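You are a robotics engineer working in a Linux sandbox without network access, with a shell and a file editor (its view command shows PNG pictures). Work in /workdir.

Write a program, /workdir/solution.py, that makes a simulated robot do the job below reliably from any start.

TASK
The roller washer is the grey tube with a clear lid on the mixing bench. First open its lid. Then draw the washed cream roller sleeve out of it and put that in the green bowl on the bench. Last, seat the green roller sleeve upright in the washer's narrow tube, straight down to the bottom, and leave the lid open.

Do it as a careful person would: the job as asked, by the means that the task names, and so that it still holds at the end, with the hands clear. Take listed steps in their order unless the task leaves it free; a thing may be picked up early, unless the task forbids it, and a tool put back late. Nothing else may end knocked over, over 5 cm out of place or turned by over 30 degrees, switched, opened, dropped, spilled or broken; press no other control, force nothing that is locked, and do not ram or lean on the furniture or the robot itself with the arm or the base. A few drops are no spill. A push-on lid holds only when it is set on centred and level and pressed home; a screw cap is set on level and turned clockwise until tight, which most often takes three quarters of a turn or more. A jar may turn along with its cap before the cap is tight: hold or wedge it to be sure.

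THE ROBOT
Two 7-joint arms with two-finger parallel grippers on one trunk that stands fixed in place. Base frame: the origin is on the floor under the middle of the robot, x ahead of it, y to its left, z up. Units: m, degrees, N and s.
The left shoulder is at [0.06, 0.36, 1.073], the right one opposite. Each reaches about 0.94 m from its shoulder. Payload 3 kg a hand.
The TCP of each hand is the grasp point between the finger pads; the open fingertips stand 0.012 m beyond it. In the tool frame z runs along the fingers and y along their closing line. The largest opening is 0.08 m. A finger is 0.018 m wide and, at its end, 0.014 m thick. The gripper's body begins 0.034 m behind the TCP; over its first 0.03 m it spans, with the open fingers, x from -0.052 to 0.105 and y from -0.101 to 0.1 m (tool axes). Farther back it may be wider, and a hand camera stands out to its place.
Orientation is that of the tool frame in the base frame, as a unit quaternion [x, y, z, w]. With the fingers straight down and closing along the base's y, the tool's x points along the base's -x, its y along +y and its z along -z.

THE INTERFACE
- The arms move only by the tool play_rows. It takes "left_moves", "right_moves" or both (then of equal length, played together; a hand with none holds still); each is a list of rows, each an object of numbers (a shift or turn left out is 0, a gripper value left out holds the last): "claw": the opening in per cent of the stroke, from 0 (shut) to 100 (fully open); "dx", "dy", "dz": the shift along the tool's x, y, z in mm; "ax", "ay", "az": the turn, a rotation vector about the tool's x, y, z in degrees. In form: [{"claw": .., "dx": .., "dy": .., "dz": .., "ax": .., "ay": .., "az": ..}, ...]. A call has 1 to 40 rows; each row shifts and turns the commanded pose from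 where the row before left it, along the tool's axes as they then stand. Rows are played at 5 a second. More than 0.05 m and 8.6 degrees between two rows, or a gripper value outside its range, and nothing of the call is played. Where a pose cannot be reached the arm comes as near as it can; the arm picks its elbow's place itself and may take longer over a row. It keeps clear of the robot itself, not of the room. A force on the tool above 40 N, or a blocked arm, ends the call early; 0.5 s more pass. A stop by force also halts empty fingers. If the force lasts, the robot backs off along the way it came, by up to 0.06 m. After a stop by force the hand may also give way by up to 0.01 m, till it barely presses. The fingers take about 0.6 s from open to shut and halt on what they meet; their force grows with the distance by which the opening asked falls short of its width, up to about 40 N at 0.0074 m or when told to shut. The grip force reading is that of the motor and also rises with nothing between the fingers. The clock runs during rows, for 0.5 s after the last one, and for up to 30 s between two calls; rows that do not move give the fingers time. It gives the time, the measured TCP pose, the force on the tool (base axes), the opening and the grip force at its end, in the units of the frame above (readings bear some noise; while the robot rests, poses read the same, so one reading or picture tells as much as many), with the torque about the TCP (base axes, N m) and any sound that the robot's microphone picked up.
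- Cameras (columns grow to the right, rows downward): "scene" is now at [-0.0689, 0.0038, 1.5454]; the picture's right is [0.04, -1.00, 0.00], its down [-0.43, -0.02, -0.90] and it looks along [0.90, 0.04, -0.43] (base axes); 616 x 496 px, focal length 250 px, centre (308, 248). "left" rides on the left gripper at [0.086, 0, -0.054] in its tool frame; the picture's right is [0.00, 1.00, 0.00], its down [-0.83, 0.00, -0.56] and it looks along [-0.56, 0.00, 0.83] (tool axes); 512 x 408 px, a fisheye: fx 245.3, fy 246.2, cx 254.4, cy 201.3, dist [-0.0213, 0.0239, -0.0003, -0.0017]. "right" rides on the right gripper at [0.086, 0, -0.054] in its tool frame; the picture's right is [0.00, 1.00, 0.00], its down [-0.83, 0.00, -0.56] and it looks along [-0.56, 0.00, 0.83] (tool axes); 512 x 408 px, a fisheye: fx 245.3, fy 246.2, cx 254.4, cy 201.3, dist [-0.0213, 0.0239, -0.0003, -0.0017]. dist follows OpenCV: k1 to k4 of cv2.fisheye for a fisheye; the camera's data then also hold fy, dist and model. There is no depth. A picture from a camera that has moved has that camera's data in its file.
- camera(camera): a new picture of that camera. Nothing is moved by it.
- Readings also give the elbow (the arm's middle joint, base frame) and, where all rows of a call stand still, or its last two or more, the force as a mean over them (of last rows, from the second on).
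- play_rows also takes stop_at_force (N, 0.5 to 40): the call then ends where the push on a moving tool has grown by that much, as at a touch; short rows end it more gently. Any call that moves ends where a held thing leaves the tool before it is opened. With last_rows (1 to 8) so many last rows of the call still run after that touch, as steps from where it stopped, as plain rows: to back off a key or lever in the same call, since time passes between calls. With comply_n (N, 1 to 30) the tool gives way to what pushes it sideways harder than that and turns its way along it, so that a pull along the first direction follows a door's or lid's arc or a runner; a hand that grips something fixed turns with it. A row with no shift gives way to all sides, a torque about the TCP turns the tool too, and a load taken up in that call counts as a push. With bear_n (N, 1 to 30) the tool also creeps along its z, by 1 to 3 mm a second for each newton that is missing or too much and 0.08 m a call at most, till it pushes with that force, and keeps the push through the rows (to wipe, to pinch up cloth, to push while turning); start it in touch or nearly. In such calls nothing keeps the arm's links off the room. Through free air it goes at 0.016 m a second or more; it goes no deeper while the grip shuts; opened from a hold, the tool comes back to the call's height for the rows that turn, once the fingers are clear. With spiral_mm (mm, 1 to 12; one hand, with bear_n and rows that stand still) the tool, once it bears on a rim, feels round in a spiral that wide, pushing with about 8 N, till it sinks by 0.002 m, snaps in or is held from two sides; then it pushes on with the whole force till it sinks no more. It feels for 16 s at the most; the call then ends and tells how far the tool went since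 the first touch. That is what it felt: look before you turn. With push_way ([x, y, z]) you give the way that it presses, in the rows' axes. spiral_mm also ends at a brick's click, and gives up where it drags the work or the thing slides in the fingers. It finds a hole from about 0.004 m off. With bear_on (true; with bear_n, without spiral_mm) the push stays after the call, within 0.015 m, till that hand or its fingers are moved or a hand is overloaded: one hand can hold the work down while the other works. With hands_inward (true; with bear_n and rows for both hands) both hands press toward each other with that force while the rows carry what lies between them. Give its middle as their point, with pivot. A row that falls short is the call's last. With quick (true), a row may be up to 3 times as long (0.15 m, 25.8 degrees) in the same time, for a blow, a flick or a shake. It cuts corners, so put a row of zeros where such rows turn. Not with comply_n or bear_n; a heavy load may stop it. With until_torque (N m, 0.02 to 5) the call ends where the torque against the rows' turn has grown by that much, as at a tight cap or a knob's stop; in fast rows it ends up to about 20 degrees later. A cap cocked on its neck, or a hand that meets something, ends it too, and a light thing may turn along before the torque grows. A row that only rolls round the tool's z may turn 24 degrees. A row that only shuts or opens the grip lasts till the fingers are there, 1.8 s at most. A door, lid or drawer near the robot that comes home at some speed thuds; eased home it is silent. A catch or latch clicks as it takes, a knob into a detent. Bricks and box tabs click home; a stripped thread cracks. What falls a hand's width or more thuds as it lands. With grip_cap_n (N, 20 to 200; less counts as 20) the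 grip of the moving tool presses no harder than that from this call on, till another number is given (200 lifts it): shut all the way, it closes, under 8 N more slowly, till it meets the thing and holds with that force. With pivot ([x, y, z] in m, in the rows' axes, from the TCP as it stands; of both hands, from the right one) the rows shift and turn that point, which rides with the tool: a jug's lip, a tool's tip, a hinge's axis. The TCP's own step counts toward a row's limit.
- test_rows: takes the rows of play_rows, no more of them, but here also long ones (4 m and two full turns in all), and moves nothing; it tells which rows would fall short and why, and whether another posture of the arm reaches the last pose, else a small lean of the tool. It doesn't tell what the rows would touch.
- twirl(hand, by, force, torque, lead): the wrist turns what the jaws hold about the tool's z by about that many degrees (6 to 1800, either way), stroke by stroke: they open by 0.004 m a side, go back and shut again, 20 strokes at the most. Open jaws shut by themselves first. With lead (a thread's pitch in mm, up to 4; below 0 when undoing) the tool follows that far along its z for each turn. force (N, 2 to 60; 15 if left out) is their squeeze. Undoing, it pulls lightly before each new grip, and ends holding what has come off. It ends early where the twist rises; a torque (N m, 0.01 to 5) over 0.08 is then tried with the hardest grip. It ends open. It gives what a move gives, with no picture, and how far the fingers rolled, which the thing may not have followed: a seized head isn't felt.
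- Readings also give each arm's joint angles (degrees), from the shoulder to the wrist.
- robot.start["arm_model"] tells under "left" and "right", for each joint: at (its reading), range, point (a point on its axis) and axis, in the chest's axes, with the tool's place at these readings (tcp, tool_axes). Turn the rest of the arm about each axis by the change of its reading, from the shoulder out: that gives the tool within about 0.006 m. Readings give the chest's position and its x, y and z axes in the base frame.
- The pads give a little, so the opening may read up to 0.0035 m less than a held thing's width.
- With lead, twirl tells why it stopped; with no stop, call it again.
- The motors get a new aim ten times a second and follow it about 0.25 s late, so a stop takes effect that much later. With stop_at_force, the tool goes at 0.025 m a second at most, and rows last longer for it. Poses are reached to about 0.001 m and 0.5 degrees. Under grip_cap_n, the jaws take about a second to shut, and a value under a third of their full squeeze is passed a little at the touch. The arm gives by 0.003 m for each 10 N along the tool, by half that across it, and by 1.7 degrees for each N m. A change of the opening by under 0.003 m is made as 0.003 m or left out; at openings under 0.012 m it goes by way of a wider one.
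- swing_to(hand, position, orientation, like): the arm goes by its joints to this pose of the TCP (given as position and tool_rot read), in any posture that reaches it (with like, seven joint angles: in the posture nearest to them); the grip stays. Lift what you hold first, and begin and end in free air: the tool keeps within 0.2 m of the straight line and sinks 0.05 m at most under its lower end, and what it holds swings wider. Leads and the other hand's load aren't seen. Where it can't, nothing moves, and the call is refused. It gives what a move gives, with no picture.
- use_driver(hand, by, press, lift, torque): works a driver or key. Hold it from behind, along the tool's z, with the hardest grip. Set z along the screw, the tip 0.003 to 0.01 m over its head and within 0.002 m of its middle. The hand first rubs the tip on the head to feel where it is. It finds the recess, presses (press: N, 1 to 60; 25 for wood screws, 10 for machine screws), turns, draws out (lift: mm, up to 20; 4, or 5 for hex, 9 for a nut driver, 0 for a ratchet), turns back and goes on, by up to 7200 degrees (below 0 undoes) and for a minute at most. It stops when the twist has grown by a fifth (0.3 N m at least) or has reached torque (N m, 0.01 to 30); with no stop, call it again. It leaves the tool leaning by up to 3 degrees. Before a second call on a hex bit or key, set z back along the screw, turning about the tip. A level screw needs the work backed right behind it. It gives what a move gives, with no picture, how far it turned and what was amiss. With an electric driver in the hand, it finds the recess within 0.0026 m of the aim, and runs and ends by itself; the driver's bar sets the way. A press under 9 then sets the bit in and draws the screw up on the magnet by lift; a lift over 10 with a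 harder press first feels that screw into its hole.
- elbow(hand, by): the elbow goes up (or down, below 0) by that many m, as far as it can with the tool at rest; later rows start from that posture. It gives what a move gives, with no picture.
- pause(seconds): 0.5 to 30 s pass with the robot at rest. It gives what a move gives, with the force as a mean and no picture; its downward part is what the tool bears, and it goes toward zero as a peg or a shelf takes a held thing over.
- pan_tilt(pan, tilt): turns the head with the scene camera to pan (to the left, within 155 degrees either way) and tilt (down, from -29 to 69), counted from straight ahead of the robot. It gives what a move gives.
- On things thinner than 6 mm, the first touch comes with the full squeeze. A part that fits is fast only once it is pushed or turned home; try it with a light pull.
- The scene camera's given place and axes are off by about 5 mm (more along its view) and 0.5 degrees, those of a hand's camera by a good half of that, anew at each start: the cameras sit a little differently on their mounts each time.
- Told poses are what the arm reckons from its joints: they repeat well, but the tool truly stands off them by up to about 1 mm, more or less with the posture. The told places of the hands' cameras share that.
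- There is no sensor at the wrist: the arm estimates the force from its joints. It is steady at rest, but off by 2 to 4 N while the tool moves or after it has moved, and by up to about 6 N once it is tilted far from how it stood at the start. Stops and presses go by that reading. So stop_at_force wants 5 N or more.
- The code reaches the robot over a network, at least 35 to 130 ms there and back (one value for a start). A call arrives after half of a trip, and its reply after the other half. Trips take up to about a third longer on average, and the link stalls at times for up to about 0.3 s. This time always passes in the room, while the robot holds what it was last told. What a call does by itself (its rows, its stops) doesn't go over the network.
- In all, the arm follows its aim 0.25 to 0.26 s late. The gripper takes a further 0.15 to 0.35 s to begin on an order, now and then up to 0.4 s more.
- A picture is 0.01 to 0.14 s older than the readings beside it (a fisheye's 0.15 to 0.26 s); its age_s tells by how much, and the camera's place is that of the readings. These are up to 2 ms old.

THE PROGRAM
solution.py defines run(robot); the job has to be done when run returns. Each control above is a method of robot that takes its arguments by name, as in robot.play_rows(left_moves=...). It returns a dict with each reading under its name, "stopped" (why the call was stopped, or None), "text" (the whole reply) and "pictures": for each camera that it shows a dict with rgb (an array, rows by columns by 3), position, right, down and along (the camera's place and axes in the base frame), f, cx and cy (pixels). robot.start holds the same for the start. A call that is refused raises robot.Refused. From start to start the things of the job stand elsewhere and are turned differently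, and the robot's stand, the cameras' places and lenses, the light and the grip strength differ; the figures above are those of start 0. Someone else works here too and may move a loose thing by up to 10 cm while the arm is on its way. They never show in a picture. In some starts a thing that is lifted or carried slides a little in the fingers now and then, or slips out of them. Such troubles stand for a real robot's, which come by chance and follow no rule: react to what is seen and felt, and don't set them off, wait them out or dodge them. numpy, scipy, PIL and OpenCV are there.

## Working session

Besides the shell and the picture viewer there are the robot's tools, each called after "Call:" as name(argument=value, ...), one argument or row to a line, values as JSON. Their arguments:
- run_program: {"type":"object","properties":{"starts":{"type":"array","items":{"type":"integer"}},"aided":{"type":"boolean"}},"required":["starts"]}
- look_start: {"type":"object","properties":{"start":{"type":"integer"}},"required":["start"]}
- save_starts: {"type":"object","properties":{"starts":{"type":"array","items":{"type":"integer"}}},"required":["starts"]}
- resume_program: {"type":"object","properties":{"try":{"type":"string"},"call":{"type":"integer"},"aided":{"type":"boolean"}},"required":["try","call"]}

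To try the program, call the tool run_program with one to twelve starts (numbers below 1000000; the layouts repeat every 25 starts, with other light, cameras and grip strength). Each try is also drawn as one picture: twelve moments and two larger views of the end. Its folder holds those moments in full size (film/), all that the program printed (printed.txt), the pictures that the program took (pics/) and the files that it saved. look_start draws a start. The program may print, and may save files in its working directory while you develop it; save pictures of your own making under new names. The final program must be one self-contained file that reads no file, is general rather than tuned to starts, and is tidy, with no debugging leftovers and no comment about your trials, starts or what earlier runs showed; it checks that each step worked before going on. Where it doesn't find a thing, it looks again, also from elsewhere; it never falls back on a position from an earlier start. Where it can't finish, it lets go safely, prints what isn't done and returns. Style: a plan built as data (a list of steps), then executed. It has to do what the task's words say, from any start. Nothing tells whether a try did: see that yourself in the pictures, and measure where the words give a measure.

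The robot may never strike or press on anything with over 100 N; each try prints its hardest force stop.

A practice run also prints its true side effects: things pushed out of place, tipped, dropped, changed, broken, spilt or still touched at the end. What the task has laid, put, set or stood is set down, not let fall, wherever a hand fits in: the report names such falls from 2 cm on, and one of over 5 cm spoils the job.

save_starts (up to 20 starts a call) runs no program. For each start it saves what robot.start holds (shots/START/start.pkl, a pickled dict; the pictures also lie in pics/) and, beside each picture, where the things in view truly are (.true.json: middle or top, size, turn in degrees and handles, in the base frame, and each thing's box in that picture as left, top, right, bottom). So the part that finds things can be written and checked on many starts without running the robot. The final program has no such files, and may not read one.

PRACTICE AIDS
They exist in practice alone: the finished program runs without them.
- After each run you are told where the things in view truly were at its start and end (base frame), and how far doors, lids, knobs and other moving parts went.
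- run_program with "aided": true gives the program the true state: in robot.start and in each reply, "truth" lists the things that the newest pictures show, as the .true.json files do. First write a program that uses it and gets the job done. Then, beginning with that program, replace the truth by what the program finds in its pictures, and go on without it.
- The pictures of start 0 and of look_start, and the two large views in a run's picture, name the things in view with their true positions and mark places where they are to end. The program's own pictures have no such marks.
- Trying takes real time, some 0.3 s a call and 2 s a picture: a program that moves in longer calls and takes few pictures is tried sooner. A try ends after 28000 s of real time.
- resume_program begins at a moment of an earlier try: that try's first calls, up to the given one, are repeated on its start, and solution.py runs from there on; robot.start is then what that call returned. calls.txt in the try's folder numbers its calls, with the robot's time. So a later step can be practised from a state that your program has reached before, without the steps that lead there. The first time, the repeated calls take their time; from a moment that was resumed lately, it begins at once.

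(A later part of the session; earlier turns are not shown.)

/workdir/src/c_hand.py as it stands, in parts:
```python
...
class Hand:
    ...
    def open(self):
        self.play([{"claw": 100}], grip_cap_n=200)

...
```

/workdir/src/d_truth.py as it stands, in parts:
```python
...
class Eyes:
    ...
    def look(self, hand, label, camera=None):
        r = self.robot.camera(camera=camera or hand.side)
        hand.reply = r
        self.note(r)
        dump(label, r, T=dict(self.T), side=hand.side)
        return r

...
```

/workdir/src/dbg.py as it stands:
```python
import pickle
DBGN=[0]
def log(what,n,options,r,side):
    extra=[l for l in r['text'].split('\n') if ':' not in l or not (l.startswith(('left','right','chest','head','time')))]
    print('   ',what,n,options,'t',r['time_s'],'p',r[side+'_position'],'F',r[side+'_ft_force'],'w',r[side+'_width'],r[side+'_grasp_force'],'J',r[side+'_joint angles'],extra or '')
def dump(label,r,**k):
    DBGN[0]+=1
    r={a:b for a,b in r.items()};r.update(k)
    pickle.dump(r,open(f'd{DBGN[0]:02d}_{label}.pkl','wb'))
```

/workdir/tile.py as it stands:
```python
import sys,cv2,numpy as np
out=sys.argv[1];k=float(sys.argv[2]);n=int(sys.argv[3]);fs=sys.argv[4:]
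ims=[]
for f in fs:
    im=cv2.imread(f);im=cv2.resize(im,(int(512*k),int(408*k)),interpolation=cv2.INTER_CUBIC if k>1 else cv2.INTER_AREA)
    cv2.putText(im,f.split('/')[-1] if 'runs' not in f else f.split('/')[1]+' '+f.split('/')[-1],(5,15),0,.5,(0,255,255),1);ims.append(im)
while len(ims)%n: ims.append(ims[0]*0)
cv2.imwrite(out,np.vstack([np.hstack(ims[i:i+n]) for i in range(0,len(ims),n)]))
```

Call:
run_program(
  starts=[6,8,10],
  aided=true,
)

```text
start 6: the program crashed; ended at 14 s after 9 calls; force stops 0; side effects: none; picture: runs/007_start6/film.png
truly, at the start (base frame, m): roller washer lid middle [0.774, -0.21, 0.977], turned to -0.0 degrees (shut 0.0, open 120.0); used roller sleeve middle [0.78, -0.21, 0.916], turned 90.0 degrees; plaster bowl middle [0.906, -0.001, 0.863], turned 9.0 degrees; used roller sleeve middle [0.652, -0.178, 0.88], turned 161.0 degrees; water doser amount dial middle [0.832, 0.265, 1.205], turned to 0.0 degrees (shut 0.0, open 180.0); water doser stopcock middle [0.882, 0.03, 1.171], turned to -0.0 degrees (shut 0.0, open 90.0)
truly, at the end (base frame, m): roller washer lid middle [0.774, -0.21, 0.977], turned to -0.0 degrees (shut 0.0, open 120.0); used roller sleeve middle [0.78, -0.21, 0.916], turned 90.0 degrees; plaster bowl middle [0.906, -0.001, 0.863], turned 9.0 degrees; used roller sleeve middle [0.652, -0.178, 0.88], turned 161.0 degrees; roller washer water valve middle [0.743, -0.125, 0.917], turned to -0.0 degrees (shut 0.0, open 90.0); roller washer flow wheel middle [0.73, -0.21, 0.89], turned to 0.0 degrees (shut 0.0, open 360.0); water doser stopcock middle [0.882, 0.03, 1.171], turned to -0.0 degrees (shut 0.0, open 90.0); water doser amount dial middle [0.832, 0.265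, 1.205], turned to 0.0 degrees (shut 0.0, open 180.0)
truly, parts that move: roller washer lid turns from 0 (shut) to 120 (open) degrees: -0 at the start, -0 to -0 on the way, -0 at the end; water doser amount dial turns from 0 (shut) to 180 (open) degrees: 0 at the start, 0 to 0 on the way, 0 at the end; water doser stopcock turns from 0 (shut) to 90 (open) degrees: -0 at the start, -0 to -0 on the way, -0 at the end; roller washer water valve turns from 0 (shut) to 90 (open) degrees: -0 at the start, -0 to -0 on the way, -0 at the end; roller washer flow wheel turns from 0 (shut) to 360 (open) degrees: 0 at the start, 0 to 0 on the way, 0 at the end
    play 7 {} t 2.0 p [0.4206, 0.4197, 1.2697] F [0.5, 0.5, 0.2] w 0.0799 0.1 J [6.2, -34.1, -10.8, 121.4, -5.8, 92.1, -3.0] 
    play 2 {} t 2.9 p [0.4205, -0.4203, 1.2692] F [1.5, 0.0, 1.2] w 0.0799 0.0 J [-3.8, -33.4, -3.9, 121.6, -2.1, 91.7, -7.2] 
    play 10 {} t 8.6 p [0.6896, -0.2113, 1.1406] F [0.1, 1.2, -0.8] w 0.0799 0.1 J [5.6, 16.1, 9.0, 87.1, -2.5, 77.0, 14.8] 
Traceback (most recent call last):
  File "solution.py", line 539, in run
    job.survey(); job.measure_washer(); job.open_lid(); job.transfer('cream'); job.transfer('green'); job.finish()
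                  ~~~~~~~~~~~~~~~~~~^^
  File "solution.py", line 374, in measure_washer
    hand.move(Pose(w.place((-0.09, 0, 1.05)), tool_axes(20, w.yaw)))
    ~~~~~~~~~^^^^^^^^^^^^^^^^^^^^^^^^^^^^^^^^^^^^^^^^^^^^^^^^^^^^^^^
  File "solution.py", line 249, in move
    if self.feel(*poses, step=step):
       ~~~~~~~~~^^^^^^^^^^^^^^^^^^^
  File "solution.py", line 241, in feel
    stopped = self.play(self.rows_through(poses, step), **options)
                        ~~~~~~~~~~~~~~~~~^^^^^^^^^^^^^
  File "solution.py", line 226, in rows_through
    rows, now = [], self.pose
                    ^^^^^^^^^
  File "solution.py", line 212, in pose
    return Pose(np.array(self.read("position")),
                         ~~~~~~~~~^^^^^^^^^^^^
  File "solution.py", line 208, in read
    return self.reply[f"{self.side}_{name}"]
           ~~~~~~~~~~^^^^^^^^^^^^^^^^^^^^^^^
KeyError: 'right_position'

start 8: the program crashed; ended at 15 s after 9 calls; force stops 0; side effects: none; picture: runs/007_start8/film.png
truly, at the start (base frame, m): roller washer lid middle [0.773, 0.14, 0.977], turned to -0.0 degrees (shut 0.0, open 120.0); used roller sleeve middle [0.769, 0.146, 0.916], turned 97.0 degrees; plaster bowl middle [0.727, 0.33, 0.863], turned 168.0 degrees; used roller sleeve middle [0.672, 0.139, 0.88], turned -39.0 degrees; water doser stopcock middle [0.882, 0.38, 1.171], turned to -0.0 degrees (shut 0.0, open 90.0); roller washer water valve middle [0.743, 0.225, 0.917], turned to -0.0 degrees (shut 0.0, open 90.0); water doser amount dial middle [0.831, 0.615, 1.205], turned to 0.0 degrees (shut 0.0, open 180.0)
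truly, at the end (base frame, m): roller washer lid middle [0.773, 0.14, 0.977], turned to -0.0 degrees (shut 0.0, open 120.0); used roller sleeve middle [0.769, 0.146, 0.916], turned 97.0 degrees; plaster bowl middle [0.727, 0.33, 0.863], turned 168.0 degrees; used roller sleeve middle [0.672, 0.139, 0.88], turned -39.0 degrees; roller washer tube top [0.78, 0.14, 0.856], turned -90.0 degrees; roller washer water valve middle [0.743, 0.225, 0.917], turned to -0.0 degrees (shut 0.0, open 90.0); roller washer flow wheel middle [0.729, 0.14, 0.89], turned to 0.0 degrees (shut 0.0, open 360.0); filling spatula middle [0.408, -0.762, 1.208], turned -92.0 degrees; filling spatula middle [0.494, -0.757, 1.208], turned -91.0 degrees; water doser stopcock middle [0.882, 0.38, 1.171], turned to -0.0 degrees (shut 0.0, open 90.0)
truly, parts that move: roller washer lid turns from 0 (shut) to 120 (open) degrees: -0 at the start, -0 to -0 on the way, -0 at the end; water doser stopcock turns from 0 (shut) to 90 (open) degrees: -0 at the start, -0 to -0 on the way, -0 at the end; roller washer water valve turns from 0 (shut) to 90 (open) degrees: -0 at the start, -0 to -0 on the way, -0 at the end; water doser amount dial turns from 0 (shut) to 180 (open) degrees: 0 at the start, 0 to 0 on the way, 0 at the end; roller washer flow wheel turns from 0 (shut) to 360 (open) degrees: 0 at the start, 0 to 0 on the way, 0 at the end
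    play 3 {} t 1.2 p [0.42, 0.4202, 1.2694] F [-0.7, -2.5, -0.2] w 0.0801 0.0 J [-2.7, -33.5, -4.8, 121.6, -2.5, 91.7, -6.7] 
    play 7 {} t 3.9 p [0.4212, -0.4187, 1.27] F [0.0, -0.1, -0.4] w 0.0801 0.2 J [12.7, -34.7, -14.9, 121.2, -8.4, 92.6, -0.1] 
    play 11 {} t 9.6 p [0.6901, 0.1407, 1.1407] F [-1.1, -1.8, 0.4] w 0.0801 0.1 J [9.9, 20.5, 11.6, 80.9, -4.1, 79.0, 21.6] 
Traceback (most recent call last):
  File "solution.py", line 539, in run
    job.survey(); job.measure_washer(); job.open_lid(); job.transfer('cream'); job.transfer('green'); job.finish()
                  ~~~~~~~~~~~~~~~~~~^^
  File "solution.py", line 374, in measure_washer
    hand.move(Pose(w.place((-0.09, 0, 1.05)), tool_axes(20, w.yaw)))
    ~~~~~~~~~^^^^^^^^^^^^^^^^^^^^^^^^^^^^^^^^^^^^^^^^^^^^^^^^^^^^^^^
  File "solution.py", line 249, in move
    if self.feel(*poses, step=step):
       ~~~~~~~~~^^^^^^^^^^^^^^^^^^^
  File "solution.py", line 241, in feel
    stopped = self.play(self.rows_through(poses, step), **options)
                        ~~~~~~~~~~~~~~~~~^^^^^^^^^^^^^
  File "solution.py", line 226, in rows_through
    rows, now = [], self.pose
                    ^^^^^^^^^
  File "solution.py", line 212, in pose
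    return Pose(np.array(self.read("position")),
                         ~~~~~~~~~^^^^^^^^^^^^
  File "solution.py", line 208, in read
    return self.reply[f"{self.side}_{name}"]
           ~~~~~~~~~~^^^^^^^^^^^^^^^^^^^^^^^
KeyError: 'left_position'

start 10: the program crashed; ended at 14 s after 9 calls; force stops 0; side effects: none; picture: runs/007_start10/film.png
truly, at the start (base frame, m): roller washer lid middle [0.773, -0.16, 0.977], turned to -0.0 degrees (shut 0.0, open 120.0); used roller sleeve middle [0.78, -0.16, 0.916], turned 90.0 degrees; plaster bowl middle [0.893, 0.052, 0.863], turned 92.0 degrees; used roller sleeve middle [0.662, -0.024, 0.88], turned 69.0 degrees; water doser start button middle [0.836, 0.145, 1.22], slid to -0.0 (shut 0.0, open 0.004); water doser stopcock middle [0.882, 0.08, 1.171], turned to -0.0 degrees (shut 0.0, open 90.0); water doser amount dial middle [0.832, 0.315, 1.205], turned to 0.0 degrees (shut 0.0, open 180.0); roller washer water valve middle [0.743, -0.075, 0.917], turned to -0.0 degrees (shut 0.0, open 90.0)
truly, at the end (base frame, m): roller washer lid middle [0.773, -0.16, 0.977], turned to -0.0 degrees (shut 0.0, open 120.0); used roller sleeve middle [0.78, -0.16, 0.916], turned 90.0 degrees; plaster bowl middle [0.893, 0.052, 0.863], turned 92.0 degrees; used roller sleeve middle [0.662, -0.024, 0.88], turned 69.0 degrees; roller washer water valve middle [0.743, -0.075, 0.917], turned to -0.0 degrees (shut 0.0, open 90.0); roller washer flow wheel middle [0.729, -0.16, 0.89], turned to 0.0 degrees (shut 0.0, open 360.0); water doser stopcock middle [0.882, 0.08, 1.171], turned to -0.0 degrees (shut 0.0, open 90.0); water doser start button middle [0.836, 0.145, 1.22], slid to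 -0.0 (shut 0.0, open 0.004); water doser amount dial middle [0.832, 0.315, 1.205], turned to 0.0 degrees (shut 0.0, open 180.0)
truly, parts that move: roller washer lid turns from 0 (shut) to 120 (open) degrees: -0 at the start, -0 to -0 on the way, -0 at the end; water doser start button slides from 0 (shut) to 4 (open) mm: -0 at the start, -0 to -0 on the way, -0 at the end; water doser stopcock turns from 0 (shut) to 90 (open) degrees: -0 at the start, -0 to -0 on the way, -0 at the end; water doser amount dial turns from 0 (shut) to 180 (open) degrees: 0 at the start, 0 to 0 on the way, 0 at the end; roller washer water valve turns from 0 (shut) to 90 (open) degrees: -0 at the start, -0 to -0 on the way, -0 at the end; roller washer flow wheel turns from 0 (shut) to 360 (open) degrees: 0 at the start, 0 to 0 on the way, 0 at the end
    play 8 {} t 2.2 p [0.4199, 0.4199, 1.2699] F [-0.7, 0.0, -1.0] w 0.08 0.0 J [4.4, -33.9, -9.6, 121.5, -5.2, 92.1, -3.9] 
    play 4 {} t 3.6 p [0.42, -0.4203, 1.2693] F [2.2, 0.8, -0.6] w 0.08 0.1 J [-0.2, -33.8, -6.5, 121.7, -3.4, 91.7, -5.7] 
    play 10 {} t 8.7 p [0.6899, -0.1601, 1.1407] F [-2.5, 0.2, -0.1] w 0.08 0.1 J [10.9, 19.1, 8.2, 82.8, -2.8, 78.3, 19.3] 
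Traceback (most recent call last):
  File "solution.py", line 539, in run
    job.survey(); job.measure_washer(); job.open_lid(); job.transfer('cream'); job.transfer('green'); job.finish()
                  ~~~~~~~~~~~~~~~~~~^^
  File "solution.py", line 374, in measure_washer
    hand.move(Pose(w.place((-0.09, 0, 1.05)), tool_axes(20, w.yaw)))
    ~~~~~~~~~^^^^^^^^^^^^^^^^^^^^^^^^^^^^^^^^^^^^^^^^^^^^^^^^^^^^^^^
  File "solution.py", line 249, in move
    if self.feel(*poses, step=step):
       ~~~~~~~~~^^^^^^^^^^^^^^^^^^^
  File "solution.py", line 241, in feel
    stopped = self.play(self.rows_through(poses, step), **options)
                        ~~~~~~~~~~~~~~~~~^^^^^^^^^^^^^
  File "solution.py", line 226, in rows_through
    rows, now = [], self.pose
                    ^^^^^^^^^
  File "solution.py", line 212, in pose
    return Pose(np.array(self.read("position")),
                         ~~~~~~~~~^^^^^^^^^^^^
  File "solution.py", line 208, in read
    return self.reply[f"{self.side}_{name}"]
           ~~~~~~~~~~^^^^^^^^^^^^^^^^^^^^^^^
KeyError: 'right_position'
```

```bash
cd /workdir; sed -i '/hand.reply = r$/d' src/d_truth.py; sed -i 's/dump(label, r, T=dict(self.T), side=hand.side)/dump(label, r, T=dict(self.T), side=hand.side, reading={k: v for k, v in hand.reply.items() if k != "pictures"})/' src/d_truth.py
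cat >> src/dbg.py <<'E'
import builtins
def print(*a):
    with open('log.txt','a') as f: builtins.print(*a,file=f)
    if a and str(a[0]).startswith(('TROUBLE','MOVED','SLIPPED','Not done','Done')): builtins.print(*a)


E
cat src/a_head.py src/dbg.py src/b_plan.py src/c_hand.py src/d_truth.py src/e_job0.py > solution.py
```

```text
(no output)
```

Call:
run_program(
  starts=[6,8,10],
  aided=true,
)

```text
start 6: the program ran to its end; ended at 94 s after 76 calls; force stops 0; side effects: none; picture: runs/008_start6/film.png
truly, at the start (base frame, m): roller washer lid middle [0.774, -0.21, 0.977], turned to -0.0 degrees (shut 0.0, open 120.0); used roller sleeve middle [0.78, -0.21, 0.916], turned 90.0 degrees; plaster bowl middle [0.906, -0.001, 0.863], turned 9.0 degrees; used roller sleeve middle [0.652, -0.178, 0.88], turned 161.0 degrees; water doser amount dial middle [0.832, 0.265, 1.205], turned to 0.0 degrees (shut 0.0, open 180.0); water doser stopcock middle [0.882, 0.03, 1.171], turned to -0.0 degrees (shut 0.0, open 90.0)
truly, at the end (base frame, m): roller washer lid middle [0.896, -0.21, 0.974], turned to 117.1 degrees (shut 0.0, open 120.0); used roller sleeve middle [0.907, 0.0, 0.884], turned 111.0 degrees; plaster bowl middle [0.906, -0.001, 0.863], turned 9.0 degrees; used roller sleeve middle [0.779, -0.21, 0.916], turned 163.0 degrees; roller washer water valve middle [0.743, -0.125, 0.917], turned to -0.0 degrees (shut 0.0, open 90.0); roller washer flow wheel middle [0.73, -0.21, 0.89], turned to 0.0 degrees (shut 0.0, open 360.0); water doser stopcock middle [0.882, 0.03, 1.171], turned to -0.0 degrees (shut 0.0, open 90.0); water doser amount dial middle [0.832, 0.265, 1.205], turned to 0.0 degrees (shut 0.0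, open 180.0)
truly, parts that move: roller washer lid turns from 0 (shut) to 120 (open) degrees: -0 at the start, -0 to 117.1 on the way, 117.1 at the end; water doser amount dial turns from 0 (shut) to 180 (open) degrees: 0 at the start, 0 to 0 on the way, 0 at the end; water doser stopcock turns from 0 (shut) to 90 (open) degrees: -0 at the start, -0 to -0 on the way, -0 at the end; roller washer water valve turns from 0 (shut) to 90 (open) degrees: -0 at the start, -0 to -0 on the way, -0 at the end; roller washer flow wheel turns from 0 (shut) to 360 (open) degrees: 0 at the start, 0 to 0 on the way, 0 at the end

start 8: the program ran to its end; ended at 95 s after 77 calls; force stops 0; side effects: none; picture: runs/008_start8/film.png
truly, at the start (base frame, m): roller washer lid middle [0.773, 0.14, 0.977], turned to -0.0 degrees (shut 0.0, open 120.0); used roller sleeve middle [0.769, 0.146, 0.916], turned 97.0 degrees; plaster bowl middle [0.727, 0.33, 0.863], turned 168.0 degrees; used roller sleeve middle [0.672, 0.139, 0.88], turned -39.0 degrees; water doser stopcock middle [0.882, 0.38, 1.171], turned to -0.0 degrees (shut 0.0, open 90.0); roller washer water valve middle [0.743, 0.225, 0.917], turned to -0.0 degrees (shut 0.0, open 90.0); water doser amount dial middle [0.831, 0.615, 1.205], turned to 0.0 degrees (shut 0.0, open 180.0)
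truly, at the end (base frame, m): roller washer lid middle [0.897, 0.14, 0.973], turned to 117.8 degrees (shut 0.0, open 120.0); used roller sleeve middle [0.726, 0.33, 0.884], turned 143.0 degrees; plaster bowl middle [0.727, 0.33, 0.863], turned 168.0 degrees; used roller sleeve middle [0.781, 0.141, 0.916], turned -54.0 degrees; roller washer tube top [0.78, 0.14, 0.856], turned -90.0 degrees; filling spatula middle [0.408, -0.762, 1.208], turned -92.0 degrees; filling spatula middle [0.494, -0.757, 1.208], turned -91.0 degrees; roller washer water valve middle [0.743, 0.225, 0.917], turned to -0.0 degrees (shut 0.0, open 90.0); roller washer flow wheel middle [0.729, 0.14, 0.89], turned to 0.0 degrees (shut 0.0, open 360.0); water doser stopcock middle [0.882, 0.38, 1.171], turned to -0.0 degrees (shut 0.0, open 90.0)
truly, parts that move: roller washer lid turns from 0 (shut) to 120 (open) degrees: -0 at the start, -0 to 117.8 on the way, 117.8 at the end; water doser stopcock turns from 0 (shut) to 90 (open) degrees: -0 at the start, -0 to -0 on the way, -0 at the end; roller washer water valve turns from 0 (shut) to 90 (open) degrees: -0 at the start, -0 to -0 on the way, -0 at the end; water doser amount dial turns from 0 (shut) to 180 (open) degrees: 0 at the start, 0 to 0 on the way, 0 at the end; roller washer flow wheel turns from 0 (shut) to 360 (open) degrees: 0 at the start, 0 to 0 on the way, 0 at the end

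start 10: the program ran to its end; ended at 65 s after 52 calls; force stops 0; side effects: none; picture: runs/008_start10/film.png
truly, at the start (base frame, m): roller washer lid middle [0.773, -0.16, 0.977], turned to -0.0 degrees (shut 0.0, open 120.0); used roller sleeve middle [0.78, -0.16, 0.916], turned 90.0 degrees; plaster bowl middle [0.893, 0.052, 0.863], turned 92.0 degrees; used roller sleeve middle [0.662, -0.024, 0.88], turned 69.0 degrees; water doser start button middle [0.836, 0.145, 1.22], slid to -0.0 (shut 0.0, open 0.004); water doser stopcock middle [0.882, 0.08, 1.171], turned to -0.0 degrees (shut 0.0, open 90.0); water doser amount dial middle [0.832, 0.315, 1.205], turned to 0.0 degrees (shut 0.0, open 180.0); roller washer water valve middle [0.743, -0.075, 0.917], turned to -0.0 degrees (shut 0.0, open 90.0)
truly, at the end (base frame, m): roller washer lid middle [0.897, -0.16, 0.973], turned to 117.8 degrees (shut 0.0, open 120.0); used roller sleeve middle [0.782, -0.152, 0.916], turned 100.0 degrees; plaster bowl middle [0.893, 0.052, 0.863], turned 92.0 degrees; used roller sleeve middle [0.662, -0.024, 0.88], turned 69.0 degrees; roller washer water valve middle [0.743, -0.075, 0.917], turned to -0.0 degrees (shut 0.0, open 90.0); water doser stopcock middle [0.882, 0.08, 1.171], turned to -0.0 degrees (shut 0.0, open 90.0); water doser start button middle [0.836, 0.145, 1.22], slid to -0.0 (shut 0.0, open 0.004); water doser amount dial middle [0.832, 0.315, 1.205], turned to 0.0 degrees (shut 0.0, open 180.0)
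truly, parts that move: roller washer lid turns from 0 (shut) to 120 (open) degrees: -0 at the start, -0 to 117.8 on the way, 117.8 at the end; water doser start button slides from 0 (shut) to 4 (open) mm: -0 at the start, -0 to -0 on the way, -0 at the end; water doser stopcock turns from 0 (shut) to 90 (open) degrees: -0 at the start, -0 to -0 on the way, -0 at the end; water doser amount dial turns from 0 (shut) to 180 (open) degrees: 0 at the start, 0 to 0 on the way, 0 at the end; roller washer water valve turns from 0 (shut) to 90 (open) degrees: -0 at the start, -0 to -0 on the way, -0 at the end; roller washer flow wheel turns from 0 (shut) to 360 (open) degrees: 0 at the start, 0 to 0 on the way, 0 at the end
SLIPPED
TROUBLE the fingers lost their hold
```

```bash
cd /workdir; tail -22 runs/008_start10/log.txt | cut -c1-260; echo; grep -A100 'grip plan cream' runs/008_start6/log.txt | cut -c1-200 | head -32;  grep -h INHAND runs/008_start8/log.txt; P=runs/008_start6/pics; python3 tile.py v/a.png 0.75 5 $(ls $P/*right.png | tail -n +2)
```

```text
    play 1 {'grip_cap_n': 200} t 40.5 p [0.7766, -0.2096, 1.0386] F [1.9, 2.5, 0.2] w 0.0 19.9 J [-0.1, 22.3, 12.6, 105.3, -17.9, 21.8, -161.5] 
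    play 3 {} t 41.8 p [0.7955, -0.2072, 1.0091] F [-0.2, 2.3, -0.6] w 0.0 20.2 J [1.2, 27.7, 11.0, 101.3, -19.9, 20.6, -159.7] 
    play 9 {'stop_at_force': 12} t 44.7 p [0.8524, -0.208, 1.006] F [0.5, 0.9, 0.8] w 0.0 19.6 J [1.1, 37.8, 11.9, 85.4, -19.1, 26.5, -162.7] 
    play 3 {} t 46.1 p [0.8016, -0.2135, 1.0557] F [-0.2, 1.6, -1.6] w 0.0 19.5 J [-1.5, 25.2, 14.1, 98.3, -17.8, 26.1, -162.6] 
    play 1 {'grip_cap_n': 200} t 47.5 p [0.8017, -0.2134, 1.0553] F [0.7, 1.3, -1.0] w 0.0796 0.1 J [-1.4, 25.1, 14.0, 98.6, -18.1, 25.6, -162.3] 
lid 117.8
grip plan cream [ 22.  -20.    0.5   6.1]
    play 4 {} t 50.3 p [0.7799, -0.1609, 1.0502] F [0.1, 1.1, 1.3] w 0.0796 0.1 J [6.8, 27.0, 11.7, 91.0, -19.3, 43.5, -147.2] 
    play 2 {} t 51.5 p [0.78, -0.1591, 1.0178] F [0.2, 1.4, -0.9] w 0.0796 0.1 J [7.1, 29.0, 11.2, 92.7, -20.6, 39.8, -145.9] 
    play 6 {'stop_at_force': 8} t 54.6 p [0.7801, -0.1595, 0.959] F [0.2, 0.8, 2.3] w 0.0796 0.0 J [9.2, 33.1, 8.1, 94.8, -21.7, 33.3, -144.1] 
    play 1 {'grip_cap_n': 200} t 56.5 p [0.78, -0.1594, 0.9589] F [0.2, 1.0, 1.4] w 0.0534 25.3 J [9.1, 33.1, 8.3, 94.9, -21.7, 33.2, -144.4] 
    play 2 {} t 57.5 p [0.7804, -0.16, 0.9881] F [-1.1, -1.3, -1.1] w 0.0534 25.1 J [8.3, 30.8, 9.3, 94.1, -20.3, 36.1, -145.3] 
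INHAND lift [-0.8 -0.7  0.9] 0 [0.78, -0.159, 0.945]
carry 6.1430151634395775 22.12810043279944
    play 4 {} t 59.2 p [0.78, -0.1606, 1.0469] F [0.0, 2.0, -1.9] w 0.0435 0.0 J [7.3, 27.0, 11.0, 91.5, -18.4, 42.4, -147.6] ['stopped in row 4 (right hand): the held thing left the tool; the commanded pose is now the measured one']
SLIPPED
INHAND slip [-32.2  -8.   82.9] 0 [0.782, -0.152, 0.916]
    play 1 {'grip_cap_n': 200} t 60.7 p [0.7798, -0.1605, 1.0468] F [0.1, 2.5, -1.6] w 0.0798 0.0 J [7.3, 27.0, 11.0, 91.5, -18.4, 42.4, -147.6] 
INHAND slip2 [-31.9  -7.9  82.9] 0 [0.782, -0.152, 0.916]
    play 3 {} t 64.9 p [0.7297, -0.161, 1.1203] F [0.6, 1.6, -1.4] w 0.0798 0.1 J [6.1, 14.8, 13.1, 98.6, -15.5, 47.3, -148.5] 
INHAND slip3 [-13.2 -11.6 169.8] 0 [0.782, -0.152, 0.916]
TROUBLE the fingers lost their hold

grip plan cream [ 22.  -10.    0.6   3.5]
    play 3 {} t 49.9 p [0.7799, -0.2101, 1.051] F [-0.3, -0.7, 0.3] w 0.0799 0.1 J [8.6, 23.7, 4.1, 96.0, -8.7, 38.7, -163.9] 
    play 2 {} t 50.9 p [0.7797, -0.2101, 1.0175] F [-1.0, -0.1, 1.1] w 0.0799 0.0 J [8.5, 25.8, 4.1, 97.9, -9.5, 34.8, -163.2] 
    play 6 {'stop_at_force': 8} t 53.9 p [0.7798, -0.2098, 0.9576] F [-0.8, 0.2, 0.6] w 0.0799 0.2 J [8.7, 30.6, 3.6, 99.8, -11.2, 28.2, -161.5] 
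    play 1 {'grip_cap_n': 200} t 55.8 p [0.7795, -0.2096, 0.958] F [1.1, -0.1, -0.7] w 0.0533 39.6 J [9.0, 30.6, 3.4, 99.5, -11.6, 29.1, -161.0] 
    play 3 {} t 57.0 p [0.7799, -0.2105, 0.988] F [-0.7, -0.5, -0.2] w 0.0533 39.9 J [8.1, 28.0, 4.4, 99.1, -10.8, 31.5, -161.8] 
INHAND lift [-0.1 -0.4 -0. ] 1 [0.78, -0.21, 0.946]
carry 3.5275260390602106 21.937733978445202
    play 5 {} t 59.1 p [0.7801, -0.2104, 1.0816] F [-0.7, 0.7, -1.2] w 0.0533 40.1 J [6.8, 22.2, 6.4, 93.7, -9.2, 42.6, -163.7] 
INHAND up [-0.1 -0.3 -0.5] 1 [0.78, -0.21, 1.04]
    play 12 {} t 62.1 p [0.88, -0.0293, 1.027] F [0.1, -1.7, -2.7] w 0.0533 40.1 J [10.3, 52.4, 17.6, 63.5, -4.0, 24.0, -180.0] 
INHAND hover [-0.3 -0.4 -0. ] 23 [0.89, -0.017, 0.988]
    play 11 {'stop_at_force': 6} t 67.1 p [0.882, -0.0116, 0.9284] F [1.9, 1.9, 1.1] w 0.0533 39.4 J [18.1, 63.2, 8.4, 54.4, -12.0, 25.8, -174.7] ["stopped in row 11 (right hand): the force on the too
touch [ 0.3 -0.3 -4.1]
INHAND down [ 0.1 -0.3 -0.1] 16 [0.892, -0.007, 0.888]
    play 1 {'grip_cap_n': 200} t 68.3 p [0.882, -0.0116, 0.9284] F [1.8, 1.8, 0.9] w 0.0799 0.0 J [18.1, 63.2, 8.4, 54.4, -12.0, 25.8, -174.7] 
    play 4 {} t 69.7 p [0.8804, -0.029, 1.0263] F [0.9, -0.4, 0.8] w 0.0799 0.0 J [9.4, 52.8, 19.0, 63.3, -6.4, 24.0, -178.7] 
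result {'name': 'used roller sleeve', 'centre': [0.907, 0.0, 0.884], 'size': [0.054, 0.054, 0.12], 'yaw': 111.0, 'tilt': 0, 'foot_top_z': [0.824, 0.944]}
grip plan green [15.   0.   0.   1.2]
    play 11 {} t 72.6 p [0.6517, -0.1794, 1.0498] F [0.7, 0.7, 0.4] w 0.0799 0.1 J [-0.5, 6.7, 17.8, 118.4, -2.9, 40.0, -178.2] 
    play 3 {} t 73.8 p [0.6519, -0.1781, 0.9811] F [-0.3, 1.6, 1.5] w 0.0799 0.1 J [0.4, 12.7, 16.9, 121.6, -6.8, 31.5, -175.0] 
    play 6 {'stop_at_force': 8} t 76.8 p [0.6526, -0.1776, 0.9227] F [0.9, -0.1, -0.9] w 0.0799 0.0 J [1.4, 18.9, 15.4, 122.9, -10.8, 24.3, -172.7] 
    play 1 {'grip_cap_n': 200} t 78.5 p [0.6526, -0.1778, 0.9226] F [1.1, -0.3, -1.2] w 0.0533 39.5 J [1.4, 18.8, 15.4, 122.9, -10.8, 24.3, -172.6] 
    play 2 {} t 79.5 p [0.6518, -0.1778, 0.9516] F [0.1, -0.2, -0.8] w 0.0533 40.1 J [0.4, 15.6, 16.7, 122.6, -9.1, 27.7, -173.5] 
INHAND lift [-0.9 -0.1  0.4] 0 [0.651, -0.178, 0.909]
carry 1.1880855612560743 21.01164026258227
    play 4 {} t 81.1 p [0.6511, -0.1779, 1.0277] F [1.7, 0.5, -0.4] w 0.0533 40.0 J [-1.2, 8.4, 18.8, 119.7, -4.5, 37.3, -176.8] 
INHAND up [-0.3  0.   0.6] 0 [0.651, -0.178, 0.985]
    play 8 {} t 83.3 p [0.7798, -0.2099, 1.0569] F [-0.8, 1.7, -0.7] w 0.0533 39.9 J [-2.5, 27.0, 16.9, 88.9, -7.6, 49.9, -183.9] 
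INHAND hover [-0.4 -0.1  0.8] 1 [0.78, -0.21, 1.014]
    play 11 {'stop_at_force': 6} t 88.2 p [0.7797, -0.2102, 0.9586] F [-0.3, -0.9, 2.5] w 0.0533 40.2 J [-1.1, 33.3, 14.8, 93.5, -8.5, 39.8, -183.9] ["stopped in row 11 (right hand): the force on the 
touch [-0.3 -0.2  0.6]
INHAND lift [0.1 0.2 0. ] 1 [0.769, 0.146, 0.946]
INHAND up [-0.7  0.9 -0.2] 1 [0.768, 0.146, 1.04]
INHAND hover [-1.1  1.1  0. ] 0 [0.727, 0.328, 0.982]
INHAND down [-0.7  0.6 -0.3] 8 [0.734, 0.333, 0.887]
INHAND lift [ 0.   0.5 -0.8] 1 [0.671, 0.138, 0.911]
INHAND up [ 0.  -0.1 -0.7] 1 [0.672, 0.139, 0.986]
INHAND hover [ 1.  -0.2 -0.6] 1 [0.78, 0.139, 1.015]
INHAND down [ 0.9  0.4 -0.5] 1 [0.781, 0.14, 0.916]
```

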